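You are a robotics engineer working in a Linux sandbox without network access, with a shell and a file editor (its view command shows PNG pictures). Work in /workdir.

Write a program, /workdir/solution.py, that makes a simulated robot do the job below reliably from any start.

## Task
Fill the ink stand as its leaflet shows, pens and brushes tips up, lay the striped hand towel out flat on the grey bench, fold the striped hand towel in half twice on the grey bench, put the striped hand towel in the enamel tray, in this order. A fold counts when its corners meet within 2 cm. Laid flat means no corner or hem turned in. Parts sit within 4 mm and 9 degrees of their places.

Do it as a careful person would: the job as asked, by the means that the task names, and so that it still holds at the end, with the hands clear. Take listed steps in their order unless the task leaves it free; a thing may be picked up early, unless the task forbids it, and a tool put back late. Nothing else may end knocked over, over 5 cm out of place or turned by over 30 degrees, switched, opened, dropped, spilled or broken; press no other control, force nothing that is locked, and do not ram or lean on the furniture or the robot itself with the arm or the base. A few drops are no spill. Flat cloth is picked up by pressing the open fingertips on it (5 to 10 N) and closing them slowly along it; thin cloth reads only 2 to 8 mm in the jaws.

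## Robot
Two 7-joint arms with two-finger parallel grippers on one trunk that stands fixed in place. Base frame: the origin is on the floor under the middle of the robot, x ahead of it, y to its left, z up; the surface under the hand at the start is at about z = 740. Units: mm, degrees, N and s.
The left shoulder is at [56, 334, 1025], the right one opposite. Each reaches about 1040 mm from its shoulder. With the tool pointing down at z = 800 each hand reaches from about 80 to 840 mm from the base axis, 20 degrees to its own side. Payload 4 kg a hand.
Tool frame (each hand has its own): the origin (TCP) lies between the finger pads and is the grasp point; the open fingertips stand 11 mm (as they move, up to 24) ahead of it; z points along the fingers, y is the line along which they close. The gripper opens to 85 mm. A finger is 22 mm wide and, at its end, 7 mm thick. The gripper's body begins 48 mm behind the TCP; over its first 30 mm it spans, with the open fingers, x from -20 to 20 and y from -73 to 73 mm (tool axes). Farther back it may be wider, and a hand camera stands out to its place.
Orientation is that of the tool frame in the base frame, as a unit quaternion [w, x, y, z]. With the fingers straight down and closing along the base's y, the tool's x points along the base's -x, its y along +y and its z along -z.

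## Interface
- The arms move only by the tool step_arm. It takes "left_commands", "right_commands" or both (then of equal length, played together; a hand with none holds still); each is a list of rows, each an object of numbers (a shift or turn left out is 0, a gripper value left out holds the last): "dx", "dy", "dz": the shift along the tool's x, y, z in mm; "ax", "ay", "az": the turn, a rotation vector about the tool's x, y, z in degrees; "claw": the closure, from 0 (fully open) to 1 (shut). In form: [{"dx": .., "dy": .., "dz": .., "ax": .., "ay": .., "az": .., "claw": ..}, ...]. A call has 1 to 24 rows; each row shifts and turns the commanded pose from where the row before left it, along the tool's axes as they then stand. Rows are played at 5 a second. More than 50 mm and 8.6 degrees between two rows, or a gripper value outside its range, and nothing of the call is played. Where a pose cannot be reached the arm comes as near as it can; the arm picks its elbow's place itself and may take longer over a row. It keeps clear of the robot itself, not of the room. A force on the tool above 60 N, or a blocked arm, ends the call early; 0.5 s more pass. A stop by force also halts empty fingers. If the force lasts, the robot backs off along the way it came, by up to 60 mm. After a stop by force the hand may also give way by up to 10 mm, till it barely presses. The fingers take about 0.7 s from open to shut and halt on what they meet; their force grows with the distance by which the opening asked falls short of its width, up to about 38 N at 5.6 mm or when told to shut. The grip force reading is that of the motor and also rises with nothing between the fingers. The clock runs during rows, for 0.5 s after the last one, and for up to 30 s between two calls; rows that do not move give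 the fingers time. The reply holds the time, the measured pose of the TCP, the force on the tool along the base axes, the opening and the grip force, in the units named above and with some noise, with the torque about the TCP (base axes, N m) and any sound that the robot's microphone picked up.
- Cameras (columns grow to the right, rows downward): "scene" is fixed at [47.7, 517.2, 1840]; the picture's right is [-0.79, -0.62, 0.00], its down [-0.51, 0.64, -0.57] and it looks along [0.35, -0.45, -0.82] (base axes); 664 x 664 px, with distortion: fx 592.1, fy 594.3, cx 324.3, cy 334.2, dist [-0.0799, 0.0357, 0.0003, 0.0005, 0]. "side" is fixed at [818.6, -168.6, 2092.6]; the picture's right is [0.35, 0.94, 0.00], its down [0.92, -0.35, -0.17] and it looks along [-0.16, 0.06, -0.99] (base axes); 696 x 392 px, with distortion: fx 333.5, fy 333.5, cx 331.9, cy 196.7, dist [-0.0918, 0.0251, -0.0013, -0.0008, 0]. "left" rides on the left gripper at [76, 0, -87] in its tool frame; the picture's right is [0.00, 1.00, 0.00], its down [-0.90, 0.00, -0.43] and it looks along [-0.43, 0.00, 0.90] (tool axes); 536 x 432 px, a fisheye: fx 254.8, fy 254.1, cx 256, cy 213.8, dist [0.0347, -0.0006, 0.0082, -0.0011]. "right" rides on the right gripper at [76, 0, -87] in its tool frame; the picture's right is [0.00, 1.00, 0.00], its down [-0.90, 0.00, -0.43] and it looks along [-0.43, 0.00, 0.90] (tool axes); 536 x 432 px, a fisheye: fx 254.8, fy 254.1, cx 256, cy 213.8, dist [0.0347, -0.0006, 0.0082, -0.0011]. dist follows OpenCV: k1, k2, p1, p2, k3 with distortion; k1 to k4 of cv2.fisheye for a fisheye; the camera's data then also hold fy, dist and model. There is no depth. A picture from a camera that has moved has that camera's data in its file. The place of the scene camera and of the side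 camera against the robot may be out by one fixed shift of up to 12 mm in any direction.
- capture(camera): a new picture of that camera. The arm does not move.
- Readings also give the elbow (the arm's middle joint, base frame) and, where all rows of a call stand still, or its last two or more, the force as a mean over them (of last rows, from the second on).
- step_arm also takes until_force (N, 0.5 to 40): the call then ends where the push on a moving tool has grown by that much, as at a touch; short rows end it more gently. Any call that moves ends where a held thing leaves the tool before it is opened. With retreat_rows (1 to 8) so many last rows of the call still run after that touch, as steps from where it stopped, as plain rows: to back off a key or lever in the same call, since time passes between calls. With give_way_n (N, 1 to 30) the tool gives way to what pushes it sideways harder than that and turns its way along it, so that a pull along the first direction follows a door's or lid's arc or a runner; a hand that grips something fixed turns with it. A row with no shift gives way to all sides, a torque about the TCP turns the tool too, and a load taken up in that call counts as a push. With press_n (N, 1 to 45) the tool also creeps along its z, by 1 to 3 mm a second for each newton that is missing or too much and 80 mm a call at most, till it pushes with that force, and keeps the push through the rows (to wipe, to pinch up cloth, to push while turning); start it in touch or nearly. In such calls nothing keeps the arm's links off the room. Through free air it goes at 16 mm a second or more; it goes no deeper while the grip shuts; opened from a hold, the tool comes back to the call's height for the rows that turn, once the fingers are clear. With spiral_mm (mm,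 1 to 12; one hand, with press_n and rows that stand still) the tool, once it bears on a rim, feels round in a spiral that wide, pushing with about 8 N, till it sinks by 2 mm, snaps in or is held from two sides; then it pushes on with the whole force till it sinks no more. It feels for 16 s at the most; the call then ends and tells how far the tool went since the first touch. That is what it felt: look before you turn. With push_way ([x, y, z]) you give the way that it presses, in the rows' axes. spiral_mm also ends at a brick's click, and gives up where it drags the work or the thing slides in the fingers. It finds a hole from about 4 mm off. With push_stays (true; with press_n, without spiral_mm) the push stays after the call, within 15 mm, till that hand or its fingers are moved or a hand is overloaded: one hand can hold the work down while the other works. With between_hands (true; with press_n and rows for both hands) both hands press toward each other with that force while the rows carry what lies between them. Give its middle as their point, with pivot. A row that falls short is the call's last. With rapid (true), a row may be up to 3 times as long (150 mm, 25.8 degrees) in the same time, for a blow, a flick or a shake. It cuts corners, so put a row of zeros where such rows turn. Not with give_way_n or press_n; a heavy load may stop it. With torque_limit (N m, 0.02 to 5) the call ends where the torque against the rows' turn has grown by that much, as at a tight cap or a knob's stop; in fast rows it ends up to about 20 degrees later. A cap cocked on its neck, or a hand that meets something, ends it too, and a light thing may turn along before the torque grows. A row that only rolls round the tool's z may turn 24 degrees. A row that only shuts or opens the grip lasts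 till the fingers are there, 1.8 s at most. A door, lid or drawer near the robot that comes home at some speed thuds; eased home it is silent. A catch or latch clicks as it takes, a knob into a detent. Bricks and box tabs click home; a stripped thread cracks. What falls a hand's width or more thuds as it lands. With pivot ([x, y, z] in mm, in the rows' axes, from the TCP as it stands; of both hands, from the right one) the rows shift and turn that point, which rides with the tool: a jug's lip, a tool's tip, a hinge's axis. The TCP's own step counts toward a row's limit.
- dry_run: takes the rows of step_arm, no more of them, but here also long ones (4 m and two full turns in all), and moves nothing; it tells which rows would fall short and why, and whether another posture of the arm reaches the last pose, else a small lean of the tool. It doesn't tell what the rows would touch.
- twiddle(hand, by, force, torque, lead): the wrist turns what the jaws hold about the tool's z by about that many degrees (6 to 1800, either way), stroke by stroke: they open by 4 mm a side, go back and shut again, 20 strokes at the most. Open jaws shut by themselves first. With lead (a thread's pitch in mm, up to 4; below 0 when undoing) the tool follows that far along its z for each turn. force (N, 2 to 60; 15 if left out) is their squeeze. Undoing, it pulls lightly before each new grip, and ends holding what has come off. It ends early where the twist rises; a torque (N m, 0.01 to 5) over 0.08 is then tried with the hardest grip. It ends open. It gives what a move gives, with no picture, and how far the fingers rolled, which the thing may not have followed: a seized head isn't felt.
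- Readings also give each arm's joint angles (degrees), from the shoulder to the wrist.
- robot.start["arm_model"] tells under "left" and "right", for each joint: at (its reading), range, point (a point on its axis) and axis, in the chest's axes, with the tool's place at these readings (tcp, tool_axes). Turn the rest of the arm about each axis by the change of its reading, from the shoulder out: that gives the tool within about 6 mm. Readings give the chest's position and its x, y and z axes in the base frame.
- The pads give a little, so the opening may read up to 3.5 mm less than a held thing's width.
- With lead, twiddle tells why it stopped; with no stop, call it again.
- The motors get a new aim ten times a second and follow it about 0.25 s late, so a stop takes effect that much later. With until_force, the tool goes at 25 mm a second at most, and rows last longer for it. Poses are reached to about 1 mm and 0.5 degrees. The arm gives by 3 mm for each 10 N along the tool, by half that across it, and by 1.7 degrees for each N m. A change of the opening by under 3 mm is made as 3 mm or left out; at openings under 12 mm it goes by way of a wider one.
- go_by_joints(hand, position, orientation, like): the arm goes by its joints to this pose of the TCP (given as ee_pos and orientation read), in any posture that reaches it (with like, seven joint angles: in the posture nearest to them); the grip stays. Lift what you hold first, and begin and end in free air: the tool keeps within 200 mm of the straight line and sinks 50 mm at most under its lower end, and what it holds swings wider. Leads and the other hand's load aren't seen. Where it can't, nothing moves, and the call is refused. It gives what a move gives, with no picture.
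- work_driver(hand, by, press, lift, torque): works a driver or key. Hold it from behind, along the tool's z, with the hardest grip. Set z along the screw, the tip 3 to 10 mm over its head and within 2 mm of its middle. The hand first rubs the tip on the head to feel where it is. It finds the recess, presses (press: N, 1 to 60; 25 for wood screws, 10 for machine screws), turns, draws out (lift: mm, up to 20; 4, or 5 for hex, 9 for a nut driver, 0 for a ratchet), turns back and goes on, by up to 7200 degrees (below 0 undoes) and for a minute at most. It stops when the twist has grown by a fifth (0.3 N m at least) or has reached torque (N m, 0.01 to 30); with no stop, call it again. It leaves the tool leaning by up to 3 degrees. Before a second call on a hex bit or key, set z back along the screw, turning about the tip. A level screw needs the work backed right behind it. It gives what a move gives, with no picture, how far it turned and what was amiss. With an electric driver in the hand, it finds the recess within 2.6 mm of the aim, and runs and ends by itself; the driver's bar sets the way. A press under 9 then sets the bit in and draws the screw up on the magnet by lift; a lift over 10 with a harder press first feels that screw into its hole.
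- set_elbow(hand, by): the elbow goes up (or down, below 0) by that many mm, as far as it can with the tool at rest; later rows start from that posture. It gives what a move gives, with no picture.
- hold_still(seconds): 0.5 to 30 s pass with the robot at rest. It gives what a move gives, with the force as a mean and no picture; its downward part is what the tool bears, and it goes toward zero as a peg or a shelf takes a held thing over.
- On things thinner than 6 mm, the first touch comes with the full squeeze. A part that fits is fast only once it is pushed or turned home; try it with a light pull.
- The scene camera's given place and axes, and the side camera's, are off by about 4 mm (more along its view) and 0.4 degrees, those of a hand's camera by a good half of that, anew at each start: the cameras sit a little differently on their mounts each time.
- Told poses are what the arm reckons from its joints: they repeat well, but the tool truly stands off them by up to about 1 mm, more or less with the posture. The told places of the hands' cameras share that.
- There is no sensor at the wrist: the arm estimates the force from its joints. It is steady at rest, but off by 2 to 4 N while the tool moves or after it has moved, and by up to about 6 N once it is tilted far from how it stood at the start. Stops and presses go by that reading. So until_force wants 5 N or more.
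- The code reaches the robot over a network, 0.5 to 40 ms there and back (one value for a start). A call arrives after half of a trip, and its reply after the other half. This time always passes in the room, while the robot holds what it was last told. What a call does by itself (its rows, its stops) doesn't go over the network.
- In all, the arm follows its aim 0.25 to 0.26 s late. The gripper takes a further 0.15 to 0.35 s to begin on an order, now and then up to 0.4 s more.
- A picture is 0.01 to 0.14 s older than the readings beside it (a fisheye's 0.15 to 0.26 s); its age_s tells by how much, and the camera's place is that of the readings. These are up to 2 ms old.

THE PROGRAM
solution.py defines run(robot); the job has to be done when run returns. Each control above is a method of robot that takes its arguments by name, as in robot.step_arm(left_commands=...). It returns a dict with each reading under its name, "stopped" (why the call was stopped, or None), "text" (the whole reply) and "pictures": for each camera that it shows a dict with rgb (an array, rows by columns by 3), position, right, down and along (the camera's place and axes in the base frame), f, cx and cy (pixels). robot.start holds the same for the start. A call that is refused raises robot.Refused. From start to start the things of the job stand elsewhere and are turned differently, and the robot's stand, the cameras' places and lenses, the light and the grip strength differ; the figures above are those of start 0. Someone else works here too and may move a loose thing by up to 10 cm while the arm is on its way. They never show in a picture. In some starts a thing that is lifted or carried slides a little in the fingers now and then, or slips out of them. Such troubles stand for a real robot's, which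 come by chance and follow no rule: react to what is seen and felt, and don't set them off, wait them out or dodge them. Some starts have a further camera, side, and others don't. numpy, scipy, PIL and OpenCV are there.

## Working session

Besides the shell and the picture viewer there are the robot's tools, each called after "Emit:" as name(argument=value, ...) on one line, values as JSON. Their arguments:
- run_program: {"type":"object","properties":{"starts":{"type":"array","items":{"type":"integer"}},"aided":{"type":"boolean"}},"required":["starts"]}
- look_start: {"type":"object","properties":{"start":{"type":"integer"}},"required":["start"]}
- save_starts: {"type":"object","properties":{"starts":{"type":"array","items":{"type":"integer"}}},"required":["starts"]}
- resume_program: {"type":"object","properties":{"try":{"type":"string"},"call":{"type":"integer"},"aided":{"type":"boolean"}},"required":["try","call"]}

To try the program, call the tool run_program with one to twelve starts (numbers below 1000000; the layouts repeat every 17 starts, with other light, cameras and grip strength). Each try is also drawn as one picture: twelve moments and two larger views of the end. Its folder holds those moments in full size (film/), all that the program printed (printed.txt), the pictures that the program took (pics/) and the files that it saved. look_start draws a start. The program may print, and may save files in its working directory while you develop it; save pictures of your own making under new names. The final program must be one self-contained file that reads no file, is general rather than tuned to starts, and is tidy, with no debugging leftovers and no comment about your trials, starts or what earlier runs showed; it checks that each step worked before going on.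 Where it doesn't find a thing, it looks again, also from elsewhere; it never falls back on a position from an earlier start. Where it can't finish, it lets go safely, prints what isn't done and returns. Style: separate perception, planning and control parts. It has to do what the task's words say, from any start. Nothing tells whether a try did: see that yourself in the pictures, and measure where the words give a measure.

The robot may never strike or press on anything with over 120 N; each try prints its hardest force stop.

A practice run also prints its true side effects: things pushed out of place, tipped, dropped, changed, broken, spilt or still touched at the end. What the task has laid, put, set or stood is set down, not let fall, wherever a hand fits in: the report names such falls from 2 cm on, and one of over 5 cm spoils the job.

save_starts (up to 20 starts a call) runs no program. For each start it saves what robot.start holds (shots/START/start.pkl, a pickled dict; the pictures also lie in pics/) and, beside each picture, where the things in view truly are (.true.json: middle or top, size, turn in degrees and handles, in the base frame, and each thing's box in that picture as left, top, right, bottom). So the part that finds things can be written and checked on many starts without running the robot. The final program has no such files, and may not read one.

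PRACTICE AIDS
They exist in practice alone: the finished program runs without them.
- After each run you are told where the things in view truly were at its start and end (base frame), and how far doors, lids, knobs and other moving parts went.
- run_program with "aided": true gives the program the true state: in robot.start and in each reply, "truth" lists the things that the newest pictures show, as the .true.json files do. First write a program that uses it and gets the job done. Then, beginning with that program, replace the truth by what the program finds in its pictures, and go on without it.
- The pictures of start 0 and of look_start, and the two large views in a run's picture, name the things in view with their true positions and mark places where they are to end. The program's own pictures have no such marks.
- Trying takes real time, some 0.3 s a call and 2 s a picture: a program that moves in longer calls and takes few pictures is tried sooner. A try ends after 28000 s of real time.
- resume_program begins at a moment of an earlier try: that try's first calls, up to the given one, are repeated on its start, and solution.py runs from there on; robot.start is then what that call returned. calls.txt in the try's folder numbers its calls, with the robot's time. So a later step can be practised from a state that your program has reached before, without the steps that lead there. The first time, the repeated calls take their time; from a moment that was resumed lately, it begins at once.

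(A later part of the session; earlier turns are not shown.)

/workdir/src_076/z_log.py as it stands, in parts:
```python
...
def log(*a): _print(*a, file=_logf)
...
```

Emit:
run_program(starts=[12,29,63,80,97,151,83,100,134,15,66,79], aided=true)

```text
start 12: the program ran to its end; ended at 403 s after 186 calls; force stops 0; side effects: studio towel is still touched; picture: runs/076_start12/film.png
truly, at the start (base frame, mm): ink stand middle [623.0, -165.0, 753.0], turned -69.0 degrees; black ink bottle middle [591.0, 140.0, 776.0], turned 116.0 degrees; red ink bottle middle [540.0, 236.0, 776.0], turned -74.0 degrees; blue ink bottle middle [592.0, -7.0, 767.0], turned -11.0 degrees; rinsing pot middle [654.0, 29.0, 766.0], turned 82.0 degrees; green dip pen middle [400.0, 164.0, 764.0], turned 0.0 degrees; orange dip pen middle [314.0, 164.0, 764.0], turned 0.0 degrees; purple ink brush middle [443.0, 164.0, 764.0], turned 0.0 degrees; yellow ink brush middle [357.0, 164.0, 764.0], turned 0.0 degrees; striped hand towel middle [462.0, -104.0, 760.0], its own corners [[391.0, -171.0, 741.0], [400.0, -34.0, 741.0], [478.0, -16.0, 762.0], [503.0, -235.0, 742.0]], 33% lying open; grey bench top [636.0, -166.0, 740.0], turned -90.0 degrees; towel tray top [419.0, -461.0, 744.0], turned -103.0 degrees; pen board middle [446.0, 164.0, 749.0], turned -90.0 degrees; enamel tray middle [419.0, -461.0, 752.0], turned -103.0 degrees; ink stand leaflet middle [844.0, -142.0, 873.0], turned -94.0 degrees
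truly, at the end (base frame, mm): ink stand middle [623.0, -165.0, 753.0], turned -69.0 degrees; black ink bottle middle [591.0, 140.0, 776.0], turned 116.0 degrees; red ink bottle middle [540.0, 236.0, 776.0], turned -74.0 degrees; blue ink bottle middle [592.0, -7.0, 767.0], turned -11.0 degrees; rinsing pot middle [654.0, 29.0, 766.0], turned 82.0 degrees; green dip pen middle [400.0, 164.0, 764.0], turned 0.0 degrees; orange dip pen middle [314.0, 164.0, 764.0], turned 0.0 degrees; purple ink brush middle [443.0, 164.0, 764.0], turned 0.0 degrees; yellow ink brush middle [357.0, 164.0, 764.0], turned 0.0 degrees; striped hand towel middle [395.0, -306.0, 767.0], its own corners [[392.0, -413.0, 800.0], [400.0, -397.0, 771.0], [380.0, -299.0, 741.0], [356.0, -296.0, 741.0]], 31% lying open; grey bench top [636.0, -166.0, 740.0], turned -90.0 degrees; towel tray top [419.0, -461.0, 744.0], turned -103.0 degrees; enamel tray middle [419.0, -461.0, 752.0], turned -103.0 degrees

start 29: the program ran to its end; ended at 401 s after 183 calls; force stops 0; side effects: none; picture: runs/076_start29/film.png
truly, at the start (base frame, mm): ink stand middle [623.0, -165.0, 753.0], turned -69.0 degrees; black ink bottle middle [591.0, 140.0, 776.0], turned 116.0 degrees; red ink bottle middle [540.0, 236.0, 776.0], turned -74.0 degrees; blue ink bottle middle [592.0, -7.0, 767.0], turned -11.0 degrees; rinsing pot middle [654.0, 29.0, 766.0], turned 82.0 degrees; green dip pen middle [400.0, 164.0, 764.0], turned 0.0 degrees; orange dip pen middle [314.0, 164.0, 764.0], turned 0.0 degrees; purple ink brush middle [443.0, 164.0, 764.0], turned 0.0 degrees; yellow ink brush middle [357.0, 164.0, 764.0], turned 0.0 degrees; striped hand towel middle [462.0, -104.0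, 760.0], its own corners [[391.0, -171.0, 741.0], [400.0, -34.0, 741.0], [478.0, -16.0, 762.0], [504.0, -235.0, 742.0]], 33% lying open; grey bench top [636.0, -166.0, 740.0], turned -90.0 degrees; towel tray top [420.0, -460.0, 744.0], turned -103.0 degrees; pen board middle [446.0, 164.0, 749.0], turned -90.0 degrees
truly, at the end (base frame, mm): ink stand middle [623.0, -165.0, 753.0], turned -69.0 degrees; black ink bottle middle [591.0, 140.0, 776.0], turned 116.0 degrees; red ink bottle middle [540.0, 236.0, 776.0], turned -74.0 degrees; blue ink bottle middle [592.0, -7.0, 767.0], turned -11.0 degrees; rinsing pot middle [654.0, 29.0, 766.0], turned 82.0 degrees; green dip pen middle [400.0, 164.0, 764.0], turned 0.0 degrees; orange dip pen middle [314.0, 164.0, 764.0], turned 0.0 degrees; purple ink brush middle [443.0, 164.0, 764.0], turned 0.0 degrees; yellow ink brush middle [357.0, 164.0, 764.0], turned 0.0 degrees; striped hand towel middle [460.0, -113.0, 746.0], its own corners [[467.0, -317.0, 754.0], [470.0, 7.0, 750.0], [327.0, 42.0, 747.0], [407.0, -94.0, 753.0]], 40% lying open; grey bench top [636.0, -166.0, 740.0], turned -90.0 degrees; towel tray top [420.0, -460.0, 744.0], turned -103.0 degrees; pen board middle [446.0, 164.0, 749.0], turned -90.0 degrees; enamel tray middle [420.0, -460.0, 752.0], turned -103.0 degrees; ink stand leaflet middle [844.0, -142.0, 873.0], turned -94.0 degrees

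start 63: the program ran to its end; ended at 400 s after 186 calls; force stops 0; side effects: none; picture: runs/076_start63/film.png
truly, at the start (base frame, mm): ink stand middle [623.0, -165.0, 753.0], turned -69.0 degrees; black ink bottle middle [591.0, 140.0, 776.0], turned 116.0 degrees; red ink bottle middle [540.0, 236.0, 776.0], turned -74.0 degrees; blue ink bottle middle [592.0, -7.0, 767.0], turned -11.0 degrees; rinsing pot middle [654.0, 29.0, 766.0], turned 82.0 degrees; green dip pen middle [400.0, 164.0, 764.0], turned 0.0 degrees; orange dip pen middle [314.0, 164.0, 764.0], turned 0.0 degrees; purple ink brush middle [443.0, 164.0, 764.0], turned 0.0 degrees; yellow ink brush middle [357.0, 164.0, 764.0], turned 0.0 degrees; striped hand towel middle [462.0, -104.0, 760.0], its own corners [[391.0, -171.0, 741.0], [400.0, -34.0, 741.0], [478.0, -16.0, 762.0], [504.0, -235.0, 742.0]], 33% lying open; grey bench top [636.0, -166.0, 740.0], turned -90.0 degrees; towel tray top [420.0, -460.0, 744.0], turned -103.0 degrees; pen board middle [446.0, 164.0, 749.0], turned -90.0 degrees; enamel tray middle [420.0, -460.0, 752.0], turned -103.0 degrees; ink stand leaflet middle [844.0, -142.0, 873.0], turned -94.0 degrees
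truly, at the end (base frame, mm): ink stand middle [642.0, -189.0, 753.0], turned -69.0 degrees; black ink bottle middle [591.0, 140.0, 776.0], turned 116.0 degrees; red ink bottle middle [540.0, 236.0, 776.0], turned -74.0 degrees; blue ink bottle middle [592.0, -7.0, 767.0], turned -11.0 degrees; rinsing pot middle [654.0, 29.0, 766.0], turned 82.0 degrees; green dip pen middle [400.0, 164.0, 764.0], turned 0.0 degrees; orange dip pen middle [314.0, 164.0, 764.0], turned 0.0 degrees; purple ink brush middle [443.0, 164.0, 764.0], turned 0.0 degrees; yellow ink brush middle [357.0, 164.0, 764.0], turned 0.0 degrees; striped hand towel middle [357.0, -157.0, 744.0], its own corners [[260.0, -51.0, 742.0], [260.0, -52.0, 741.0], [292.0, -296.0, 744.0], [282.0, -270.0, 742.0]], 48% lying open; grey bench top [636.0, -166.0, 740.0], turned -90.0 degrees; towel tray top [420.0, -460.0, 744.0], turned -103.0 degrees; enamel tray middle [420.0, -460.0, 752.0], turned -103.0 degrees

start 80: the program ran to its end; ended at 392 s after 176 calls; force stops 0; side effects: none; picture: runs/076_start80/film.png
truly, at the start (base frame, mm): ink stand middle [623.0, -165.0, 753.0], turned -69.0 degrees; black ink bottle middle [591.0, 140.0, 776.0], turned 116.0 degrees; red ink bottle middle [540.0, 236.0, 776.0], turned -74.0 degrees; blue ink bottle middle [592.0, -7.0, 767.0], turned -11.0 degrees; rinsing pot middle [654.0, 29.0, 766.0], turned 82.0 degrees; green dip pen middle [400.0, 164.0, 764.0], turned 0.0 degrees; orange dip pen middle [314.0, 164.0, 764.0], turned 0.0 degrees; purple ink brush middle [443.0, 164.0, 764.0], turned 0.0 degrees; yellow ink brush middle [357.0, 164.0, 764.0], turned 0.0 degrees; striped hand towel middle [462.0, -104.0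, 760.0], its own corners [[391.0, -171.0, 741.0], [400.0, -34.0, 741.0], [478.0, -16.0, 762.0], [503.0, -235.0, 742.0]], 33% lying open; grey bench top [636.0, -166.0, 740.0], turned -90.0 degrees; towel tray top [419.0, -461.0, 744.0], turned -103.0 degrees; pen board middle [446.0, 164.0, 749.0], turned -90.0 degrees; enamel tray middle [419.0, -461.0, 752.0], turned -103.0 degrees; ink stand leaflet middle [844.0, -142.0, 873.0], turned -94.0 degrees
truly, at the end (base frame, mm): ink stand middle [623.0, -165.0, 753.0], turned -69.0 degrees; black ink bottle middle [591.0, 140.0, 776.0], turned 116.0 degrees; red ink bottle middle [540.0, 236.0, 776.0], turned -74.0 degrees; blue ink bottle middle [592.0, -7.0, 767.0], turned -11.0 degrees; rinsing pot middle [654.0, 29.0, 766.0], turned 82.0 degrees; green dip pen middle [452.0, -9.0, 746.0], turned 20.0 degrees; orange dip pen middle [314.0, 164.0, 764.0], turned 0.0 degrees; purple ink brush middle [443.0, 164.0, 764.0], turned 0.0 degrees; yellow ink brush middle [357.0, 164.0, 764.0], turned 0.0 degrees; striped hand towel middle [406.0, -456.0, 749.0], its own corners [[360.0, -368.0, 754.0], [355.0, -369.0, 747.0], [357.0, -363.0, 746.0], [369.0, -355.0, 745.0]], 26% lying open; grey bench top [636.0, -166.0, 740.0], turned -90.0 degrees; towel tray top [419.0, -461.0, 744.0], turned -103.0 degrees; enamel tray middle [419.0, -461.0, 752.0], turned -103.0 degrees

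start 97: the program ran to its end; ended at 330 s after 154 calls; force stops 0; side effects: none; picture: runs/076_start97/film.png
truly, at the start (base frame, mm): ink stand middle [623.0, -165.0, 753.0], turned -69.0 degrees; black ink bottle middle [591.0, 140.0, 776.0], turned 116.0 degrees; red ink bottle middle [540.0, 236.0, 776.0], turned -74.0 degrees; blue ink bottle middle [592.0, -7.0, 767.0], turned -11.0 degrees; rinsing pot middle [654.0, 29.0, 766.0], turned 82.0 degrees; green dip pen middle [400.0, 164.0, 764.0], turned 0.0 degrees; orange dip pen middle [314.0, 164.0, 764.0], turned 0.0 degrees; purple ink brush middle [443.0, 164.0, 764.0], turned 0.0 degrees; yellow ink brush middle [357.0, 164.0, 764.0], turned 0.0 degrees; striped hand towel middle [462.0, -104.0, 760.0], its own corners [[391.0, -171.0, 741.0], [400.0, -34.0, 741.0], [478.0, -16.0, 762.0], [504.0, -235.0, 742.0]], 33% lying open; grey bench top [636.0, -166.0, 740.0], turned -90.0 degrees; towel tray top [420.0, -460.0, 744.0], turned -103.0 degrees; pen board middle [446.0, 164.0, 749.0], turned -90.0 degrees; enamel tray middle [420.0, -460.0, 752.0], turned -103.0 degrees; ink stand leaflet middle [844.0, -142.0, 873.0], turned -94.0 degrees
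truly, at the end (base frame, mm): ink stand middle [623.0, -165.0, 753.0], turned -69.0 degrees; black ink bottle middle [591.0, 140.0, 776.0], turned 116.0 degrees; red ink bottle middle [540.0, 236.0, 776.0], turned -74.0 degrees; blue ink bottle middle [592.0, -7.0, 767.0], turned -11.0 degrees; rinsing pot middle [654.0, 29.0, 766.0], turned 82.0 degrees; green dip pen middle [400.0, 164.0, 764.0], turned 0.0 degrees; orange dip pen middle [314.0, 164.0, 764.0], turned 0.0 degrees; purple ink brush middle [443.0, 164.0, 764.0], turned 0.0 degrees; yellow ink brush middle [357.0, 164.0, 764.0], turned 0.0 degrees; striped hand towel middle [404.0, -459.0, 751.0], its own corners [[338.0, -385.0, 756.0], [347.0, -381.0, 749.0], [350.0, -366.0, 745.0], [371.0, -357.0, 745.0]], 27% lying open; grey bench top [636.0, -166.0, 740.0], turned -90.0 degrees; towel tray top [420.0, -460.0, 744.0], turned -103.0 degrees; enamel tray middle [420.0, -460.0, 752.0], turned -103.0 degrees

start 151: the program ran to its end; ended at 304 s after 139 calls; force stops 0; side effects: none; picture: runs/076_start151/film.png
truly, at the start (base frame, mm): ink stand middle [677.0, -92.0, 753.0], turned -103.0 degrees; black ink bottle middle [648.0, 216.0, 776.0], turned -166.0 degrees; red ink bottle middle [654.0, 301.0, 776.0], turned 132.0 degrees; blue ink bottle middle [670.0, 128.0, 767.0], turned 129.0 degrees; rinsing pot middle [595.0, 82.0, 766.0], turned 118.0 degrees; green dip pen middle [452.0, 270.0, 764.0], turned -1.0 degrees; orange dip pen middle [366.0, 270.0, 764.0], turned -1.0 degrees; purple ink brush middle [495.0, 269.0, 764.0], turned -1.0 degrees; yellow ink brush middle [409.0, 270.0, 764.0], turned -1.0 degrees; striped hand towel middle [549.0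, -81.0, 761.0], its own corners [[499.0, -171.0, 743.0], [492.0, -28.0, 741.0], [521.0, -72.0, 787.0], [620.0, -167.0, 778.0]], 26% lying open; grey bench top [686.0, -66.0, 740.0], turned -90.0 degrees; towel tray top [484.0, -349.0, 744.0], turned -89.0 degrees; pen board middle [498.0, 269.0, 749.0], turned -91.0 degrees; enamel tray middle [484.0, -349.0, 752.0], turned -89.0 degrees
truly, at the end (base frame, mm): ink stand middle [677.0, -92.0, 753.0], turned -103.0 degrees; black ink bottle middle [648.0, 216.0, 776.0], turned -166.0 degrees; red ink bottle middle [654.0, 301.0, 776.0], turned 132.0 degrees; blue ink bottle middle [670.0, 128.0, 767.0], turned 129.0 degrees; rinsing pot middle [615.0, 81.0, 766.0], turned 115.0 degrees; green dip pen middle [452.0, 270.0, 764.0], turned -1.0 degrees; orange dip pen middle [366.0, 270.0, 764.0], turned -1.0 degrees; purple ink brush middle [495.0, 269.0, 764.0], turned -1.0 degrees; yellow ink brush middle [409.0, 270.0, 764.0], turned -1.0 degrees; striped hand towel middle [469.0, -351.0, 751.0], its own corners [[405.0, -271.0, 745.0], [399.0, -277.0, 746.0], [398.0, -274.0, 748.0], [412.0, -272.0, 749.0]], 24% lying open; grey bench top [686.0, -66.0, 740.0], turned -90.0 degrees; towel tray top [484.0, -349.0, 744.0], turned -89.0 degrees; enamel tray middle [484.0, -349.0, 752.0], turned -89.0 degrees; pen board middle [498.0, 269.0, 749.0], turned -91.0 degrees

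start 83: the program ran to its end; ended at 404 s after 183 calls; force stops 0; side effects: studio towel is still touched; picture: runs/076_start83/film.png
truly, at the start (base frame, mm): ink stand middle [677.0, -92.0, 753.0], turned -103.0 degrees; black ink bottle middle [648.0, 216.0, 776.0], turned -166.0 degrees; red ink bottle middle [654.0, 301.0, 776.0], turned 132.0 degrees; blue ink bottle middle [670.0, 128.0, 767.0], turned 129.0 degrees; rinsing pot middle [595.0, 82.0, 766.0], turned 118.0 degrees; green dip pen middle [452.0, 270.0, 764.0], turned -1.0 degrees; orange dip pen middle [366.0, 270.0, 764.0], turned -1.0 degrees; purple ink brush middle [495.0, 269.0, 764.0], turned -1.0 degrees; yellow ink brush middle [409.0, 270.0, 764.0], turned -1.0 degrees; striped hand towel middle [549.0, -81.0, 761.0], its own corners [[499.0, -171.0, 743.0], [492.0, -28.0, 741.0], [521.0, -72.0, 787.0], [620.0, -167.0, 778.0]], 26% lying open; grey bench top [686.0, -66.0, 740.0], turned -90.0 degrees; towel tray top [484.0, -349.0, 744.0], turned -89.0 degrees; pen board middle [498.0, 269.0, 749.0], turned -91.0 degrees; enamel tray middle [484.0, -349.0, 752.0], turned -89.0 degrees
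truly, at the end (base frame, mm): ink stand middle [677.0, -92.0, 753.0], turned -103.0 degrees; black ink bottle middle [648.0, 216.0, 776.0], turned -166.0 degrees; red ink bottle middle [654.0, 301.0, 776.0], turned 132.0 degrees; blue ink bottle middle [670.0, 128.0, 767.0], turned 129.0 degrees; rinsing pot middle [612.0, 81.0, 766.0], turned 117.0 degrees; green dip pen middle [452.0, 270.0, 764.0], turned -1.0 degrees; orange dip pen middle [366.0, 270.0, 764.0], turned -1.0 degrees; purple ink brush middle [495.0, 269.0, 764.0], turned -1.0 degrees; yellow ink brush middle [409.0, 270.0, 764.0], turned -1.0 degrees; striped hand towel middle [494.0, -42.0, 746.0], its own corners [[518.0, 108.0, 750.0], [390.0, -57.0, 741.0], [441.0, -241.0, 741.0], [466.0, -27.0, 742.0]], 58% lying open; grey bench top [686.0, -66.0, 740.0], turned -90.0 degrees; towel tray top [484.0, -349.0, 744.0], turned -89.0 degrees; pen board middle [498.0, 269.0, 749.0], turned -91.0 degrees; ink stand leaflet middle [911.0, -45.0, 873.0], turned -101.0 degrees; enamel tray middle [484.0, -349.0, 752.0], turned -89.0 degrees

start 100: the program ran to its end; ended at 410 s after 187 calls; force stops 0; side effects: studio towel is still touched; picture: runs/076_start100/film.png
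truly, at the start (base frame, mm): ink stand middle [677.0, -92.0, 753.0], turned -103.0 degrees; black ink bottle middle [648.0, 216.0, 776.0], turned -166.0 degrees; red ink bottle middle [654.0, 301.0, 776.0], turned 132.0 degrees; blue ink bottle middle [670.0, 128.0, 767.0], turned 129.0 degrees; rinsing pot middle [595.0, 82.0, 766.0], turned 118.0 degrees; green dip pen middle [452.0, 270.0, 764.0], turned -1.0 degrees; orange dip pen middle [366.0, 270.0, 764.0], turned -1.0 degrees; purple ink brush middle [495.0, 269.0, 764.0], turned -1.0 degrees; yellow ink brush middle [409.0, 270.0, 764.0], turned -1.0 degrees; striped hand towel middle [549.0, -81.0, 761.0], its own corners [[499.0, -171.0, 743.0], [492.0, -28.0, 741.0], [521.0, -72.0, 787.0], [620.0, -167.0, 778.0]], 26% lying open; grey bench top [686.0, -66.0, 740.0], turned -90.0 degrees; towel tray top [484.0, -349.0, 744.0], turned -89.0 degrees; pen board middle [498.0, 269.0, 749.0], turned -91.0 degrees; enamel tray middle [484.0, -349.0, 752.0], turned -89.0 degrees
truly, at the end (base frame, mm): ink stand middle [677.0, -92.0, 753.0], turned -103.0 degrees; black ink bottle middle [648.0, 216.0, 776.0], turned -166.0 degrees; red ink bottle middle [654.0, 301.0, 776.0], turned 132.0 degrees; blue ink bottle middle [670.0, 128.0, 767.0], turned 129.0 degrees; rinsing pot middle [614.0, 81.0, 766.0], turned 115.0 degrees; green dip pen middle [452.0, 270.0, 764.0], turned -1.0 degrees; orange dip pen middle [366.0, 270.0, 764.0], turned -1.0 degrees; purple ink brush middle [495.0, 269.0, 764.0], turned -1.0 degrees; yellow ink brush middle [409.0, 270.0, 764.0], turned -1.0 degrees; striped hand towel middle [441.0, 198.0, 1022.0], its own corners [[449.0, 176.0, 900.0], [441.0, 153.0, 1177.0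], [428.0, 178.0, 999.0], [454.0, 278.0, 833.0]], 19% lying open; grey bench top [686.0, -66.0, 740.0], turned -90.0 degrees; towel tray top [484.0, -349.0, 744.0], turned -89.0 degrees; pen board middle [498.0, 269.0, 749.0], turned -91.0 degrees

start 134: the program ran to its end; ended at 402 s after 187 calls; force stops 0; side effects: none; picture: runs/076_start134/film.png
truly, at the start (base frame, mm): ink stand middle [677.0, -92.0, 753.0], turned -103.0 degrees; black ink bottle middle [648.0, 216.0, 776.0], turned -166.0 degrees; red ink bottle middle [654.0, 301.0, 776.0], turned 132.0 degrees; blue ink bottle middle [670.0, 127.0, 767.0], turned 129.0 degrees; rinsing pot middle [595.0, 82.0, 766.0], turned 118.0 degrees; green dip pen middle [452.0, 269.0, 764.0], turned -1.0 degrees; orange dip pen middle [366.0, 270.0, 764.0], turned -1.0 degrees; purple ink brush middle [495.0, 269.0, 764.0], turned -1.0 degrees; yellow ink brush middle [409.0, 270.0, 764.0], turned -1.0 degrees; striped hand towel middle [549.0, -81.0, 761.0], its own corners [[499.0, -172.0, 743.0], [492.0, -29.0, 741.0], [521.0, -72.0, 787.0], [620.0, -167.0, 778.0]], 26% lying open; grey bench top [686.0, -66.0, 740.0], turned -90.0 degrees; towel tray top [484.0, -349.0, 744.0], turned -89.0 degrees; pen board middle [498.0, 269.0, 749.0], turned -91.0 degrees; enamel tray middle [484.0, -349.0, 752.0], turned -89.0 degrees
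truly, at the end (base frame, mm): ink stand middle [677.0, -92.0, 753.0], turned -103.0 degrees; black ink bottle middle [648.0, 216.0, 776.0], turned -166.0 degrees; red ink bottle middle [654.0, 301.0, 776.0], turned 132.0 degrees; blue ink bottle middle [674.0, 68.0, 767.0], turned 130.0 degrees; rinsing pot middle [595.0, 82.0, 766.0], turned 118.0 degrees; green dip pen middle [452.0, 269.0, 764.0], turned -1.0 degrees; orange dip pen middle [366.0, 270.0, 764.0], turned -1.0 degrees; purple ink brush middle [495.0, 269.0, 764.0], turned -1.0 degrees; yellow ink brush middle [409.0, 270.0, 764.0], turned -1.0 degrees; striped hand towel middle [376.0, -43.0, 736.0], its own corners [[281.0, -214.0, 697.0], [298.0, 110.0, 699.0], [490.0, 138.0, 741.0], [495.0, -208.0, 741.0]], 82% lying open; grey bench top [686.0, -66.0, 740.0], turned -90.0 degrees; towel tray top [484.0, -349.0, 744.0], turned -89.0 degrees; enamel tray middle [484.0, -349.0, 752.0], turned -89.0 degrees; pen board middle [498.0, 269.0, 749.0], turned -91.0 degrees

start 15: the program ran to its end; ended at 300 s after 137 calls; force stops 0; side effects: none; picture: runs/076_start15/film.png
truly, at the start (base frame, mm): ink stand middle [677.0, -92.0, 753.0], turned -103.0 degrees; black ink bottle middle [648.0, 216.0, 776.0], turned -166.0 degrees; red ink bottle middle [654.0, 301.0, 776.0], turned 132.0 degrees; blue ink bottle middle [670.0, 128.0, 767.0], turned 129.0 degrees; rinsing pot middle [595.0, 82.0, 766.0], turned 118.0 degrees; green dip pen middle [452.0, 270.0, 764.0], turned -1.0 degrees; orange dip pen middle [366.0, 270.0, 764.0], turned -1.0 degrees; purple ink brush middle [495.0, 269.0, 764.0], turned -1.0 degrees; yellow ink brush middle [409.0, 270.0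, 764.0], turned -1.0 degrees; striped hand towel middle [549.0, -81.0, 761.0], its own corners [[499.0, -171.0, 743.0], [492.0, -28.0, 741.0], [521.0, -72.0, 787.0], [620.0, -167.0, 778.0]], 26% lying open; grey bench top [686.0, -66.0, 740.0], turned -90.0 degrees; towel tray top [484.0, -349.0, 744.0], turned -89.0 degrees; pen board middle [498.0, 269.0, 749.0], turned -91.0 degrees; enamel tray middle [484.0, -349.0, 752.0], turned -89.0 degrees
truly, at the end (base frame, mm): ink stand middle [677.0, -92.0, 753.0], turned -103.0 degrees; black ink bottle middle [648.0, 216.0, 776.0], turned -166.0 degrees; red ink bottle middle [654.0, 301.0, 776.0], turned 132.0 degrees; blue ink bottle middle [670.0, 128.0, 767.0], turned 129.0 degrees; rinsing pot middle [613.0, 82.0, 766.0], turned 115.0 degrees; green dip pen middle [452.0, 270.0, 764.0], turned -1.0 degrees; orange dip pen middle [366.0, 270.0, 764.0], turned -1.0 degrees; purple ink brush middle [495.0, 269.0, 764.0], turned -1.0 degrees; yellow ink brush middle [409.0, 270.0, 764.0], turned -1.0 degrees; striped hand towel middle [475.0, -347.0, 750.0], its own corners [[415.0, -263.0, 745.0], [410.0, -269.0, 747.0], [408.0, -266.0, 748.0], [422.0, -263.0, 750.0]], 25% lying open; grey bench top [686.0, -66.0, 740.0], turned -90.0 degrees; towel tray top [484.0, -349.0, 744.0], turned -89.0 degrees; enamel tray middle [484.0, -349.0, 752.0], turned -89.0 degrees; pen board middle [498.0, 269.0, 749.0], turned -91.0 degrees

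start 66: the program ran to its end; ended at 400 s after 195 calls; force stops 0; side effects: studio towel is still touched; picture: runs/076_start66/film.png
truly, at the start (base frame, mm): ink stand middle [677.0, -92.0, 753.0], turned -103.0 degrees; black ink bottle middle [648.0, 216.0, 776.0], turned -166.0 degrees; red ink bottle middle [654.0, 301.0, 776.0], turned 132.0 degrees; blue ink bottle middle [670.0, 128.0, 767.0], turned 129.0 degrees; rinsing pot middle [595.0, 82.0, 766.0], turned 118.0 degrees; green dip pen middle [452.0, 270.0, 764.0], turned -1.0 degrees; orange dip pen middle [366.0, 270.0, 764.0], turned -1.0 degrees; purple ink brush middle [495.0, 269.0, 764.0], turned -1.0 degrees; yellow ink brush middle [409.0, 270.0, 764.0], turned -1.0 degrees; striped hand towel middle [549.0, -81.0, 761.0], its own corners [[499.0, -171.0, 743.0], [492.0, -28.0, 741.0], [521.0, -72.0, 787.0], [620.0, -167.0, 778.0]], 26% lying open; grey bench top [686.0, -66.0, 740.0], turned -90.0 degrees; towel tray top [484.0, -349.0, 744.0], turned -89.0 degrees; pen board middle [498.0, 269.0, 749.0], turned -91.0 degrees
truly, at the end (base frame, mm): ink stand middle [677.0, -92.0, 753.0], turned -103.0 degrees; black ink bottle middle [648.0, 216.0, 776.0], turned -166.0 degrees; red ink bottle middle [654.0, 301.0, 776.0], turned 132.0 degrees; blue ink bottle middle [670.0, 128.0, 767.0], turned 129.0 degrees; rinsing pot middle [595.0, 82.0, 766.0], turned 118.0 degrees; green dip pen middle [452.0, 270.0, 764.0], turned -1.0 degrees; orange dip pen middle [366.0, 270.0, 764.0], turned -1.0 degrees; purple ink brush middle [495.0, 269.0, 764.0], turned -1.0 degrees; yellow ink brush middle [409.0, 270.0, 764.0], turned -1.0 degrees; striped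 hand towel middle [438.0, -40.0, 742.0], its own corners [[302.0, 128.0, 746.0], [325.0, -219.0, 742.0], [554.0, -206.0, 758.0], [550.0, 137.0, 741.0]], 94% lying open; grey bench top [686.0, -66.0, 740.0], turned -90.0 degrees; towel tray top [484.0, -349.0, 744.0], turned -89.0 degrees; pen board middle [498.0, 269.0, 749.0], turned -91.0 degrees; enamel tray middle [484.0, -349.0, 752.0], turned -89.0 degrees; ink stand leaflet middle [911.0, -45.0, 873.0], turned -101.0 degrees

start 79: the program ran to its end; ended at 400 s after 178 calls; force stops 0; side effects: none; picture: runs/076_start79/film.png
truly, at the start (base frame, mm): ink stand middle [573.0, -140.0, 753.0], turned -103.0 degrees; black ink bottle middle [708.0, 122.0, 767.0], turned 176.0 degrees; red ink bottle middle [535.0, 140.0, 776.0], turned -122.0 degrees; blue ink bottle middle [587.0, 68.0, 767.0], turned 63.0 degrees; rinsing pot middle [325.0, 352.0, 766.0], turned -106.0 degrees; green dip pen middle [350.0, 214.0, 764.0], turned 0.0 degrees; orange dip pen middle [264.0, 214.0, 764.0], turned 0.0 degrees; purple ink brush middle [393.0, 214.0, 764.0], turned 0.0 degrees; yellow ink brush middle [307.0, 214.0, 764.0], turned 0.0 degrees; striped hand towel middle [353.0, -84.0, 760.0], its own corners [[292.0, -169.0, 742.0], [297.0, -38.0, 741.0], [370.0, -78.0, 821.0], [424.0, -144.0, 741.0]], 26% lying open; grey bench top [586.0, -116.0, 740.0], turned -90.0 degrees; towel tray top [357.0, -412.0, 744.0], turned -80.0 degrees; pen board middle [396.0, 214.0, 749.0], turned -90.0 degrees; enamel tray middle [357.0, -412.0, 752.0], turned -80.0 degrees; ink stand leaflet middle [799.0, -137.0, 873.0], turned -101.0 degrees
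truly, at the end (base frame, mm): ink stand middle [573.0, -140.0, 753.0], turned -103.0 degrees; black ink bottle middle [708.0, 122.0, 767.0], turned 176.0 degrees; red ink bottle middle [535.0, 140.0, 776.0], turned -122.0 degrees; blue ink bottle middle [587.0, 68.0, 767.0], turned 63.0 degrees; rinsing pot middle [325.0, 352.0, 766.0], turned -106.0 degrees; green dip pen middle [350.0, 214.0, 764.0], turned 0.0 degrees; orange dip pen middle [264.0, 214.0, 764.0], turned 0.0 degrees; purple ink brush middle [393.0, 214.0, 764.0], turned 0.0 degrees; yellow ink brush middle [307.0, 214.0, 764.0], turned 0.0 degrees; striped hand towel middle [313.0, -114.0, 744.0], its own corners [[240.0, -247.0, 745.0], [238.0, -232.0, 743.0], [223.0, -9.0, 744.0], [224.0, -2.0, 744.0]], 47% lying open; grey bench top [586.0, -116.0, 740.0], turned -90.0 degrees; towel tray top [357.0, -412.0, 744.0], turned -80.0 degrees; enamel tray middle [357.0, -412.0, 752.0], turned -80.0 degrees; pen board middle [396.0, 214.0, 749.0], turned -90.0 degrees; ink stand leaflet middle [799.0, -137.0, 873.0], turned -101.0 degrees
```

```bash
cd /workdir; for d in runs/076_*; do echo "== $d $(grep -o 'V tent.*' $d/log.txt)"; awk '/fold seen area 0.[45]/{f=1} /REDO/{f=0; print "REDO"} f&&/^\*/' $d/log.txt | grep -v 'fold plan\|strain\|fold dragged' | sed -e 's/| open.*z \[/z[/' -e 's/^\* #[0-9]* //' -e "s/, None)//g; s/': (/ /g; s/[{}']//g" -e 's/[lr]->c[0-9]:[0-9]*//g' -e 's/area //; s/  */ /g' | cut -c1-150; done
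```

```text
== runs/076_start100 V tent 0.0
t272 fold seen 0.51 [403.5 -24. ] 0.3 269.0 188.1 91.2 meet [252 258 34 14 238 272] y [ 85 105 -153 -167] x [12 40 21 25] z[2 1 1 1]
REDO
== runs/076_start12 V tent 0.0
t216 fold seen 0.51 [ 349.4 -154.7] 0.5 264.3 181.5 97.2 meet [257 256 5 2 255 258] y [-281 -282 -26 -24] x [23 23 23 24] z[6 1 1 2]
t242 took left 5.2, right 6.8 lay [-2 4 4] [1 1 1] z[5 1 1 2]
t243 wings 0.31 [102.5 107.5] [ 272.5 -156.5] true [ 98 102 94 95] z[5 1 1 2]
t269 took left 4.0 lay [-8 12 3] [2 4 1] z[4 1 1 2]
t270 wings 0.30 [ 88. 115.] [ 272.3 -157.5] true [ 97 109 73 76] z[4 1 1 2]
t290 took left 3.6 lay [-9 16 3] [1 2 1] z[4 1 1 2]
t291 wings 0.30 [ 87. 118.5] [ 273.3 -156.5] true [ 96 112 73 75] z[5 1 1 2]
REDO
== runs/076_start134 V tent 28.0
== runs/076_start15 V tent 28.0
t205 fold seen 0.50 [410.8 -32.9] -0.3 259.4 179.5 97.5 meet [255 258 2 5 260 253] y [ 94 92 -166 -161] x [22 23 19 21] z[2 1 1 3]
t222 took right 4.7 lay [-1 3 1] [0 4 2] z[2 1 1 3]
t248 took left 6.5 lay [-1 2 1] [-2 12 1] z[2 1 1 2]
t249 wings 0.26 [97.5 91. ] [336.3 -33.4] true [93 91 92 80] z[2 1 1 2]
t259 fold laid 40.0 meet [10 3 5 17 7 15] x [31 26 24 41] z[1 2 4 5]
t270 fold seen 0.26 [391.2 -32.3] -0.7 181.3 137.2 95.0 meet [10 4 7 18 8 17] y [54 50 53 55] x [30 24 22 40] z[1 2 4 5]
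t270 fold spread 17.1 meet [10 4 7 18 8 17] y [54 50 53 55] x [30 24 22 40] z[1 2 4 5]
t286 took right 12.1 lay [ 5 4 -1] [16 3 2] z[1 2 4 6]
t300 fold seen 0.53 in tray [ 487.4 -345.8] 0.9 True [143. 132.] meet [ 8 3 8 14 8 13] y [-263 -269 -266 -263] x [115 110 108 122] z[ 5 7 8 10]
* DONE
== runs/076_start151 V tent 28.0
t211 fold seen 0.51 [412.3 -34.6] -0.3 261.7 180.5 97.0 meet [255 257 2 6 259 253] y [ 93 91 -166 -162] x [23 24 20 24] z[2 1 1 3]
t228 took right 4.8 lay [0 2 1] [2 5 2] z[2 1 1 3]
t252 took left 4.4 lay [-1 2 1] [-1 13 1] z[2 1 1 2]
t253 wings 0.26 [96.5 90. ] [335.9 -36.5] true [94 92 91 78] z[2 1 1 2]
t263 fold laid 40.0 meet [12 4 6 19 7 17] x [36 31 29 48] z[1 2 4 5]
t274 fold seen 0.26 [392.8 -34.4] -2.7 181.7 138.2 94.6 meet [10 3 7 18 8 16] y [55 51 53 54] x [35 29 27 45] z[1 2 4 5]
t274 fold spread 17.9 meet [10 3 7 18 8 16] y [55 51 53 54] x [35 29 27 45] z[1 2 4 5]
t290 took right 12.4 lay [ 5 4 -1] [18 1 1] z[1 2 4 5]
t304 fold seen 0.55 in tray [ 486.5 -346.1] 0.9 True [139. 131.1] meet [ 8 3 8 14 8 14] y [-271 -277 -274 -272] x [105 99 98 112] z[5 6 8 9]
* DONE
== runs/076_start29 V tent 28.0
t220 fold seen 0.50 [ 359.5 -142.3] 0.3 259.5 178.3 97.6 meet [256 256 3 3 255 257] y [-271 -272 -16 -15] x [21 22 22 25] z[5 2 1 2]
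t236 took right 3.5 lay [-1 1 2] [4 1 1] z[4 2 1 2]
t255 took left 4.5 lay [-1 3 2] [2 0 2] z[4 2 1 3]
t256 wings 0.27 [ 93. 100.5] [ 284.1 -144.3] true [94 97 92 92] z[5 2 1 3]
t265 fold laid 40.0 meet [19 19 14 4 16 23] x [27 14 31 35] z[6 4 2 1]
t277 fold seen 0.28 [ 323.4 -141.7] -2.9 192.8 147.3 88.7 meet [20 19 15 4 18 23] y [-44 -52 -61 -62] x [26 13 30 34] z[7 4 2 1]
t277 fold spread 20.0 meet [20 19 15 4 18 23] y [-44 -52 -61 -62] x [26 13 30 34] z[7 4 2 1]
REDO
== runs/076_start63 V tent 0.0
t290 fold seen 0.50 [ 362.3 -139.1] 0.5 260.6 179.6 97.5 meet [257 257 5 5 262 252] y [ -9 -14 -271 -266] x [23 20 23 24] z[1 1 1 3]
t314 took left 4.0, right 3.1 lay [2 2 1] [0 9 1] z[2 1 2 3]
t315 wings 0.31 [ 96.5 107.5] [ 286.7 -140.9] true [ 98 97 104 95] z[2 1 2 3]
t339 took left 6.3 lay [1 4 0] [-1 14 1] z[1 1 2 3]
t340 wings 0.31 [ 82.5 113. ] [ 287.1 -141.1] true [ 81 77 109 96] z[1 1 2 3]
t358 took left 10.5 lay [-1 2 1] [-5 22 -2] z[2 1 4 2]
t378 took left 6.1 lay [-1 1 1] [-9 27 -1] z[2 1 4 3]
t379 wings 0.30 [ 68.5 125. ] [ 285.6 -142.1] true [ 66 65 122 96] z[2 1 4 3]
REDO
== runs/076_start66 V tent 28.0
== runs/076_start79 V tent 0.0
t289 fold seen 0.49 [ 314.3 -100. ] -0.5 259.0 177.4 96.7 meet [257 254 6 5 260 251] y [-232 -226 28 25] x [21 24 28 24] z[2 3 3 2]
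t315 took left 4.8, right 2.9 lay [ 1 -19 3] [-3 1 -2] z[6 3 4 2]
t316 wings 0.32 [105.5 102. ] [ 240.6 -101.4] true [98 81 95 96] z[6 3 4 2]
t338 took left 9.9 lay [ -1 -11 0] [-2 -4 -1] z[3 3 3 2]
t354 took left 4.5 lay [ 0 -14 1] [-1 -2 -1] z[4 3 4 3]
t355 wings 0.31 [ 91. 112.5] [ 239.1 -101.3] true [109 95 78 76] z[4 3 4 3]
t379 took left 6.4 lay [ 1 -15 1] [-1 8 -5] z[4 3 9 4]
t380 wings 0.31 [ 82.5 115.5] [ 239.1 -100.8] true [112 97 62 70] z[4 3 9 4]
REDO
== runs/076_start80 V tent 28.0
t293 fold seen 0.49 [ 364. -136.] 0.0 257.0 180.0 96.4 meet [258 259 2 2 258 259] y [-267 -268 -9 -9] x [20 20 20 21] z[3 1 1 3]
t312 took right 5.2 lay [0 1 2] [2 0 2] z[3 1 1 3]
t336 took left 6.8 lay [0 0 2] [ 1 -1 2] z[3 1 1 3]
t337 wings 0.24 [85.5 85.5] [ 287.4 -137. ] true [81 81 86 85] z[3 1 1 3]
t347 fold laid 40.0 meet [11 2 13 4 13 5] x [43 31 31 35] z[8 4 2 1]
t359 fold seen 0.25 [ 345.6 -133.3] -2.5 181.5 133.5 94.8 meet [12 2 12 3 13 4] y [-43 -46 -45 -47] x [41 30 30 33] z[9 4 2 1]
t359 fold spread 12.1 meet [12 2 12 3 13 4] y [-43 -46 -45 -47] x [41 30 30 33] z[9 4 2 1]
t379 took right 6.5 lay [11 3 5] [ 4 -2 -1] z[9 4 2 1]
t392 fold seen 0.53 in tray [ 422.6 -459.1] -13.4 True [151.5 125.3] meet [18 6 8 14 9 19] y [-368 -369 -363 -355] x [108 103 105 117] z[14 7 6 5]
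* DONE
== runs/076_start83 V tent 0.0
t219 fold seen 0.49 [411.2 -37. ] -1.1 255.7 177.8 97.2 meet [256 256 3 4 259 253] y [ 92 89 -167 -164] x [27 28 20 22] z[3 1 1 3]
t243 took left 10.1, right 3.1 lay [-1 3 2] [-9 19 1] z[3 1 1 2]
t260 took left 3.9 lay [-1 3 2] [-13 27 1] z[3 1 1 2]
t261 wings 0.32 [ 97.5 124. ] [336.7 -37.7] true [ 96 93 121 94] z[3 1 1 2]
t285 took left 4.7 lay [-2 6 0] [-16 45 0] z[1 1 1 1]
t286 wings 0.30 [ 84. 123.5] [336.6 -36.8] true [ 80 74 121 77] z[1 1 1 1]
t311 took left 3.9 lay [-4 6 1] [-19 47 0] z[2 1 1 1]
t312 wings 0.30 [ 80.5 130.5] [336. -37.7] true [ 76 70 127 80] z[2 1 1 1]
REDO
== runs/076_start97 V tent 0.0
t247 fold seen 0.50 [ 354. -146.8] 0.9 259.9 179.8 97.4 meet [256 257 4 2 258 255] y [-277 -276 -19 -21] x [23 22 21 21] z[7 3 4 5]
t274 took left 7.2, right 4.0 lay [1 0 4] [ 1 -3 1] z[7 3 4 5]
t276 wings 0.30 [101. 98.] [ 278.8 -152.6] true [96 96 99 95] z[7 3 4 5]
t286 fold laid 40.0 meet [17 8 2 15 9 17] x [23 23 21 36] z[10 8 1 1]
t298 fold seen 0.25 [ 321.5 -139.5] 0.0 189.0 134.0 89.4 meet [17 8 2 16 9 17] y [-54 -55 -51 -45] x [23 22 20 35] z[10 8 1 1]
t298 fold spread 9.9 meet [17 8 2 16 9 17] y [-54 -55 -51 -45] x [23 22 20 35] z[10 8 1 1]
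t317 took right 6.8 lay [-1 -3 4] [15 5 0] z[12 8 1 1]
t330 fold seen 0.54 in tray [ 418. -458.8] -13.4 True [161.3 138. ] meet [44 15 12 22 25 34] y [-385 -381 -366 -357] x [ 92 101 104 125] z[16 9 5 5]
* DONE
```

```bash
cd /workdir; python3 - <<'E'
import cv2,glob,re,numpy as np
ims=[]
for st in (97,80,29,15):
    L=[l for l in open('runs/076_start%d/log.txt'%st) if re.search('wings|fold seen',l)][1:]
    row=[]
    for l in L[:3]:
        f='runs/076_start%d/i%03d.jpg'%(st,int(re.search(r'#(\d+)',l).group(1)))
        im=cv2.imread(f); H,W=im.shape[:2]; o=-60 if 'wings' in l else 0; c=im[H//2-130+o:H//2+130+o,W//2-135:W//2+135]; c=cv2.resize(c,None,fx=1.45,fy=1.45,interpolation=cv2.INTER_CUBIC); cv2.putText(c,f[5:-4],(3,14),0,0.5,(255,255,255),1); row.append(c)
    row+=[row[0]*0]*(3-len(row)); ims.append(np.vstack(row))
cv2.imwrite('v/pk.png',np.hstack(ims))
E
grep -A14 "fold spread" runs/076_start97/log.txt | cut -c1-200 | tail -16
```

```text
* #138 t298 fold spread 9.9 meet [17  8  2 16  9 17] y [-54 -55 -51 -45] x [23 22 20 35] | open 0.26 top 30 z [10  8  1  1]
  #139 t301 R 8 [ 354.1 -461.9  987. ] w85.2 g0 F [-1.9  0.8 -2.4]  
  #141 cap right look_down<look_down wall 906
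* strain right 4.65 -4.43 [-36.4   31.12 -76.25 128.58  37.73  46.88 -64.1 ]
  #142 t307 go_by_joints right [-36.4  31.1 -76.3 128.6  37.7  46.9 -64.1] [-35.3  29.1 -73.6 128.7  35.4  45.5 -61.2] None
  #143 t308 R 1 [ 321.6 -212.4  850. ] w56.4 g0 F [-0.9  0.8  0.3]  
  #144 t312 R 2 [ 321.3 -211.5  774.7] w56.4 g0 F [-1.5 -1.  -0.6] {'until_force': 10.0} 
  #145 t314 R 7 [ 321.1 -211.3  761.5] w57.2 g3 F [-2.9  0.1  8.6] {'press_n': 9.0} 
  #146 t316 R 8 [ 322.6 -184.   766.6] w8.0 g31 F [ 0.8 -1.9  9.8] {'press_n': 9.0} 
  #147 t317 R 1 [ 321.8 -183.1  776. ] w6.8 g28 F [ 1.4  1.3 -0.3]  
* #147 t317 took {'right': (6.8, None)} lay [-1 -3  4] [15  5  0] r->c0:137 | open 0.22 top 45 z [12  8  1  1]
  #148 t323 R 24 [ 411.  -438.3  834.1] w6.0 g24 F [-1.   0.5 -0.1]  
  #149 t325 R 10 [ 395.3 -507.3  779.6] w6.0 g24 F [-0.2 -1.8  2.1]  
* #149 t325 fold dragged meet [44 14 12 23 24 34] y [-385 -381 -367 -357] x [ 92 101 104 125] | open 0.23 top 53 z [16  9  5  5]
  #150 t326 R 3 [ 393.8 -517.2  777.8] w30.0 g0 F [ 0.5  1.  -1.8]  
```

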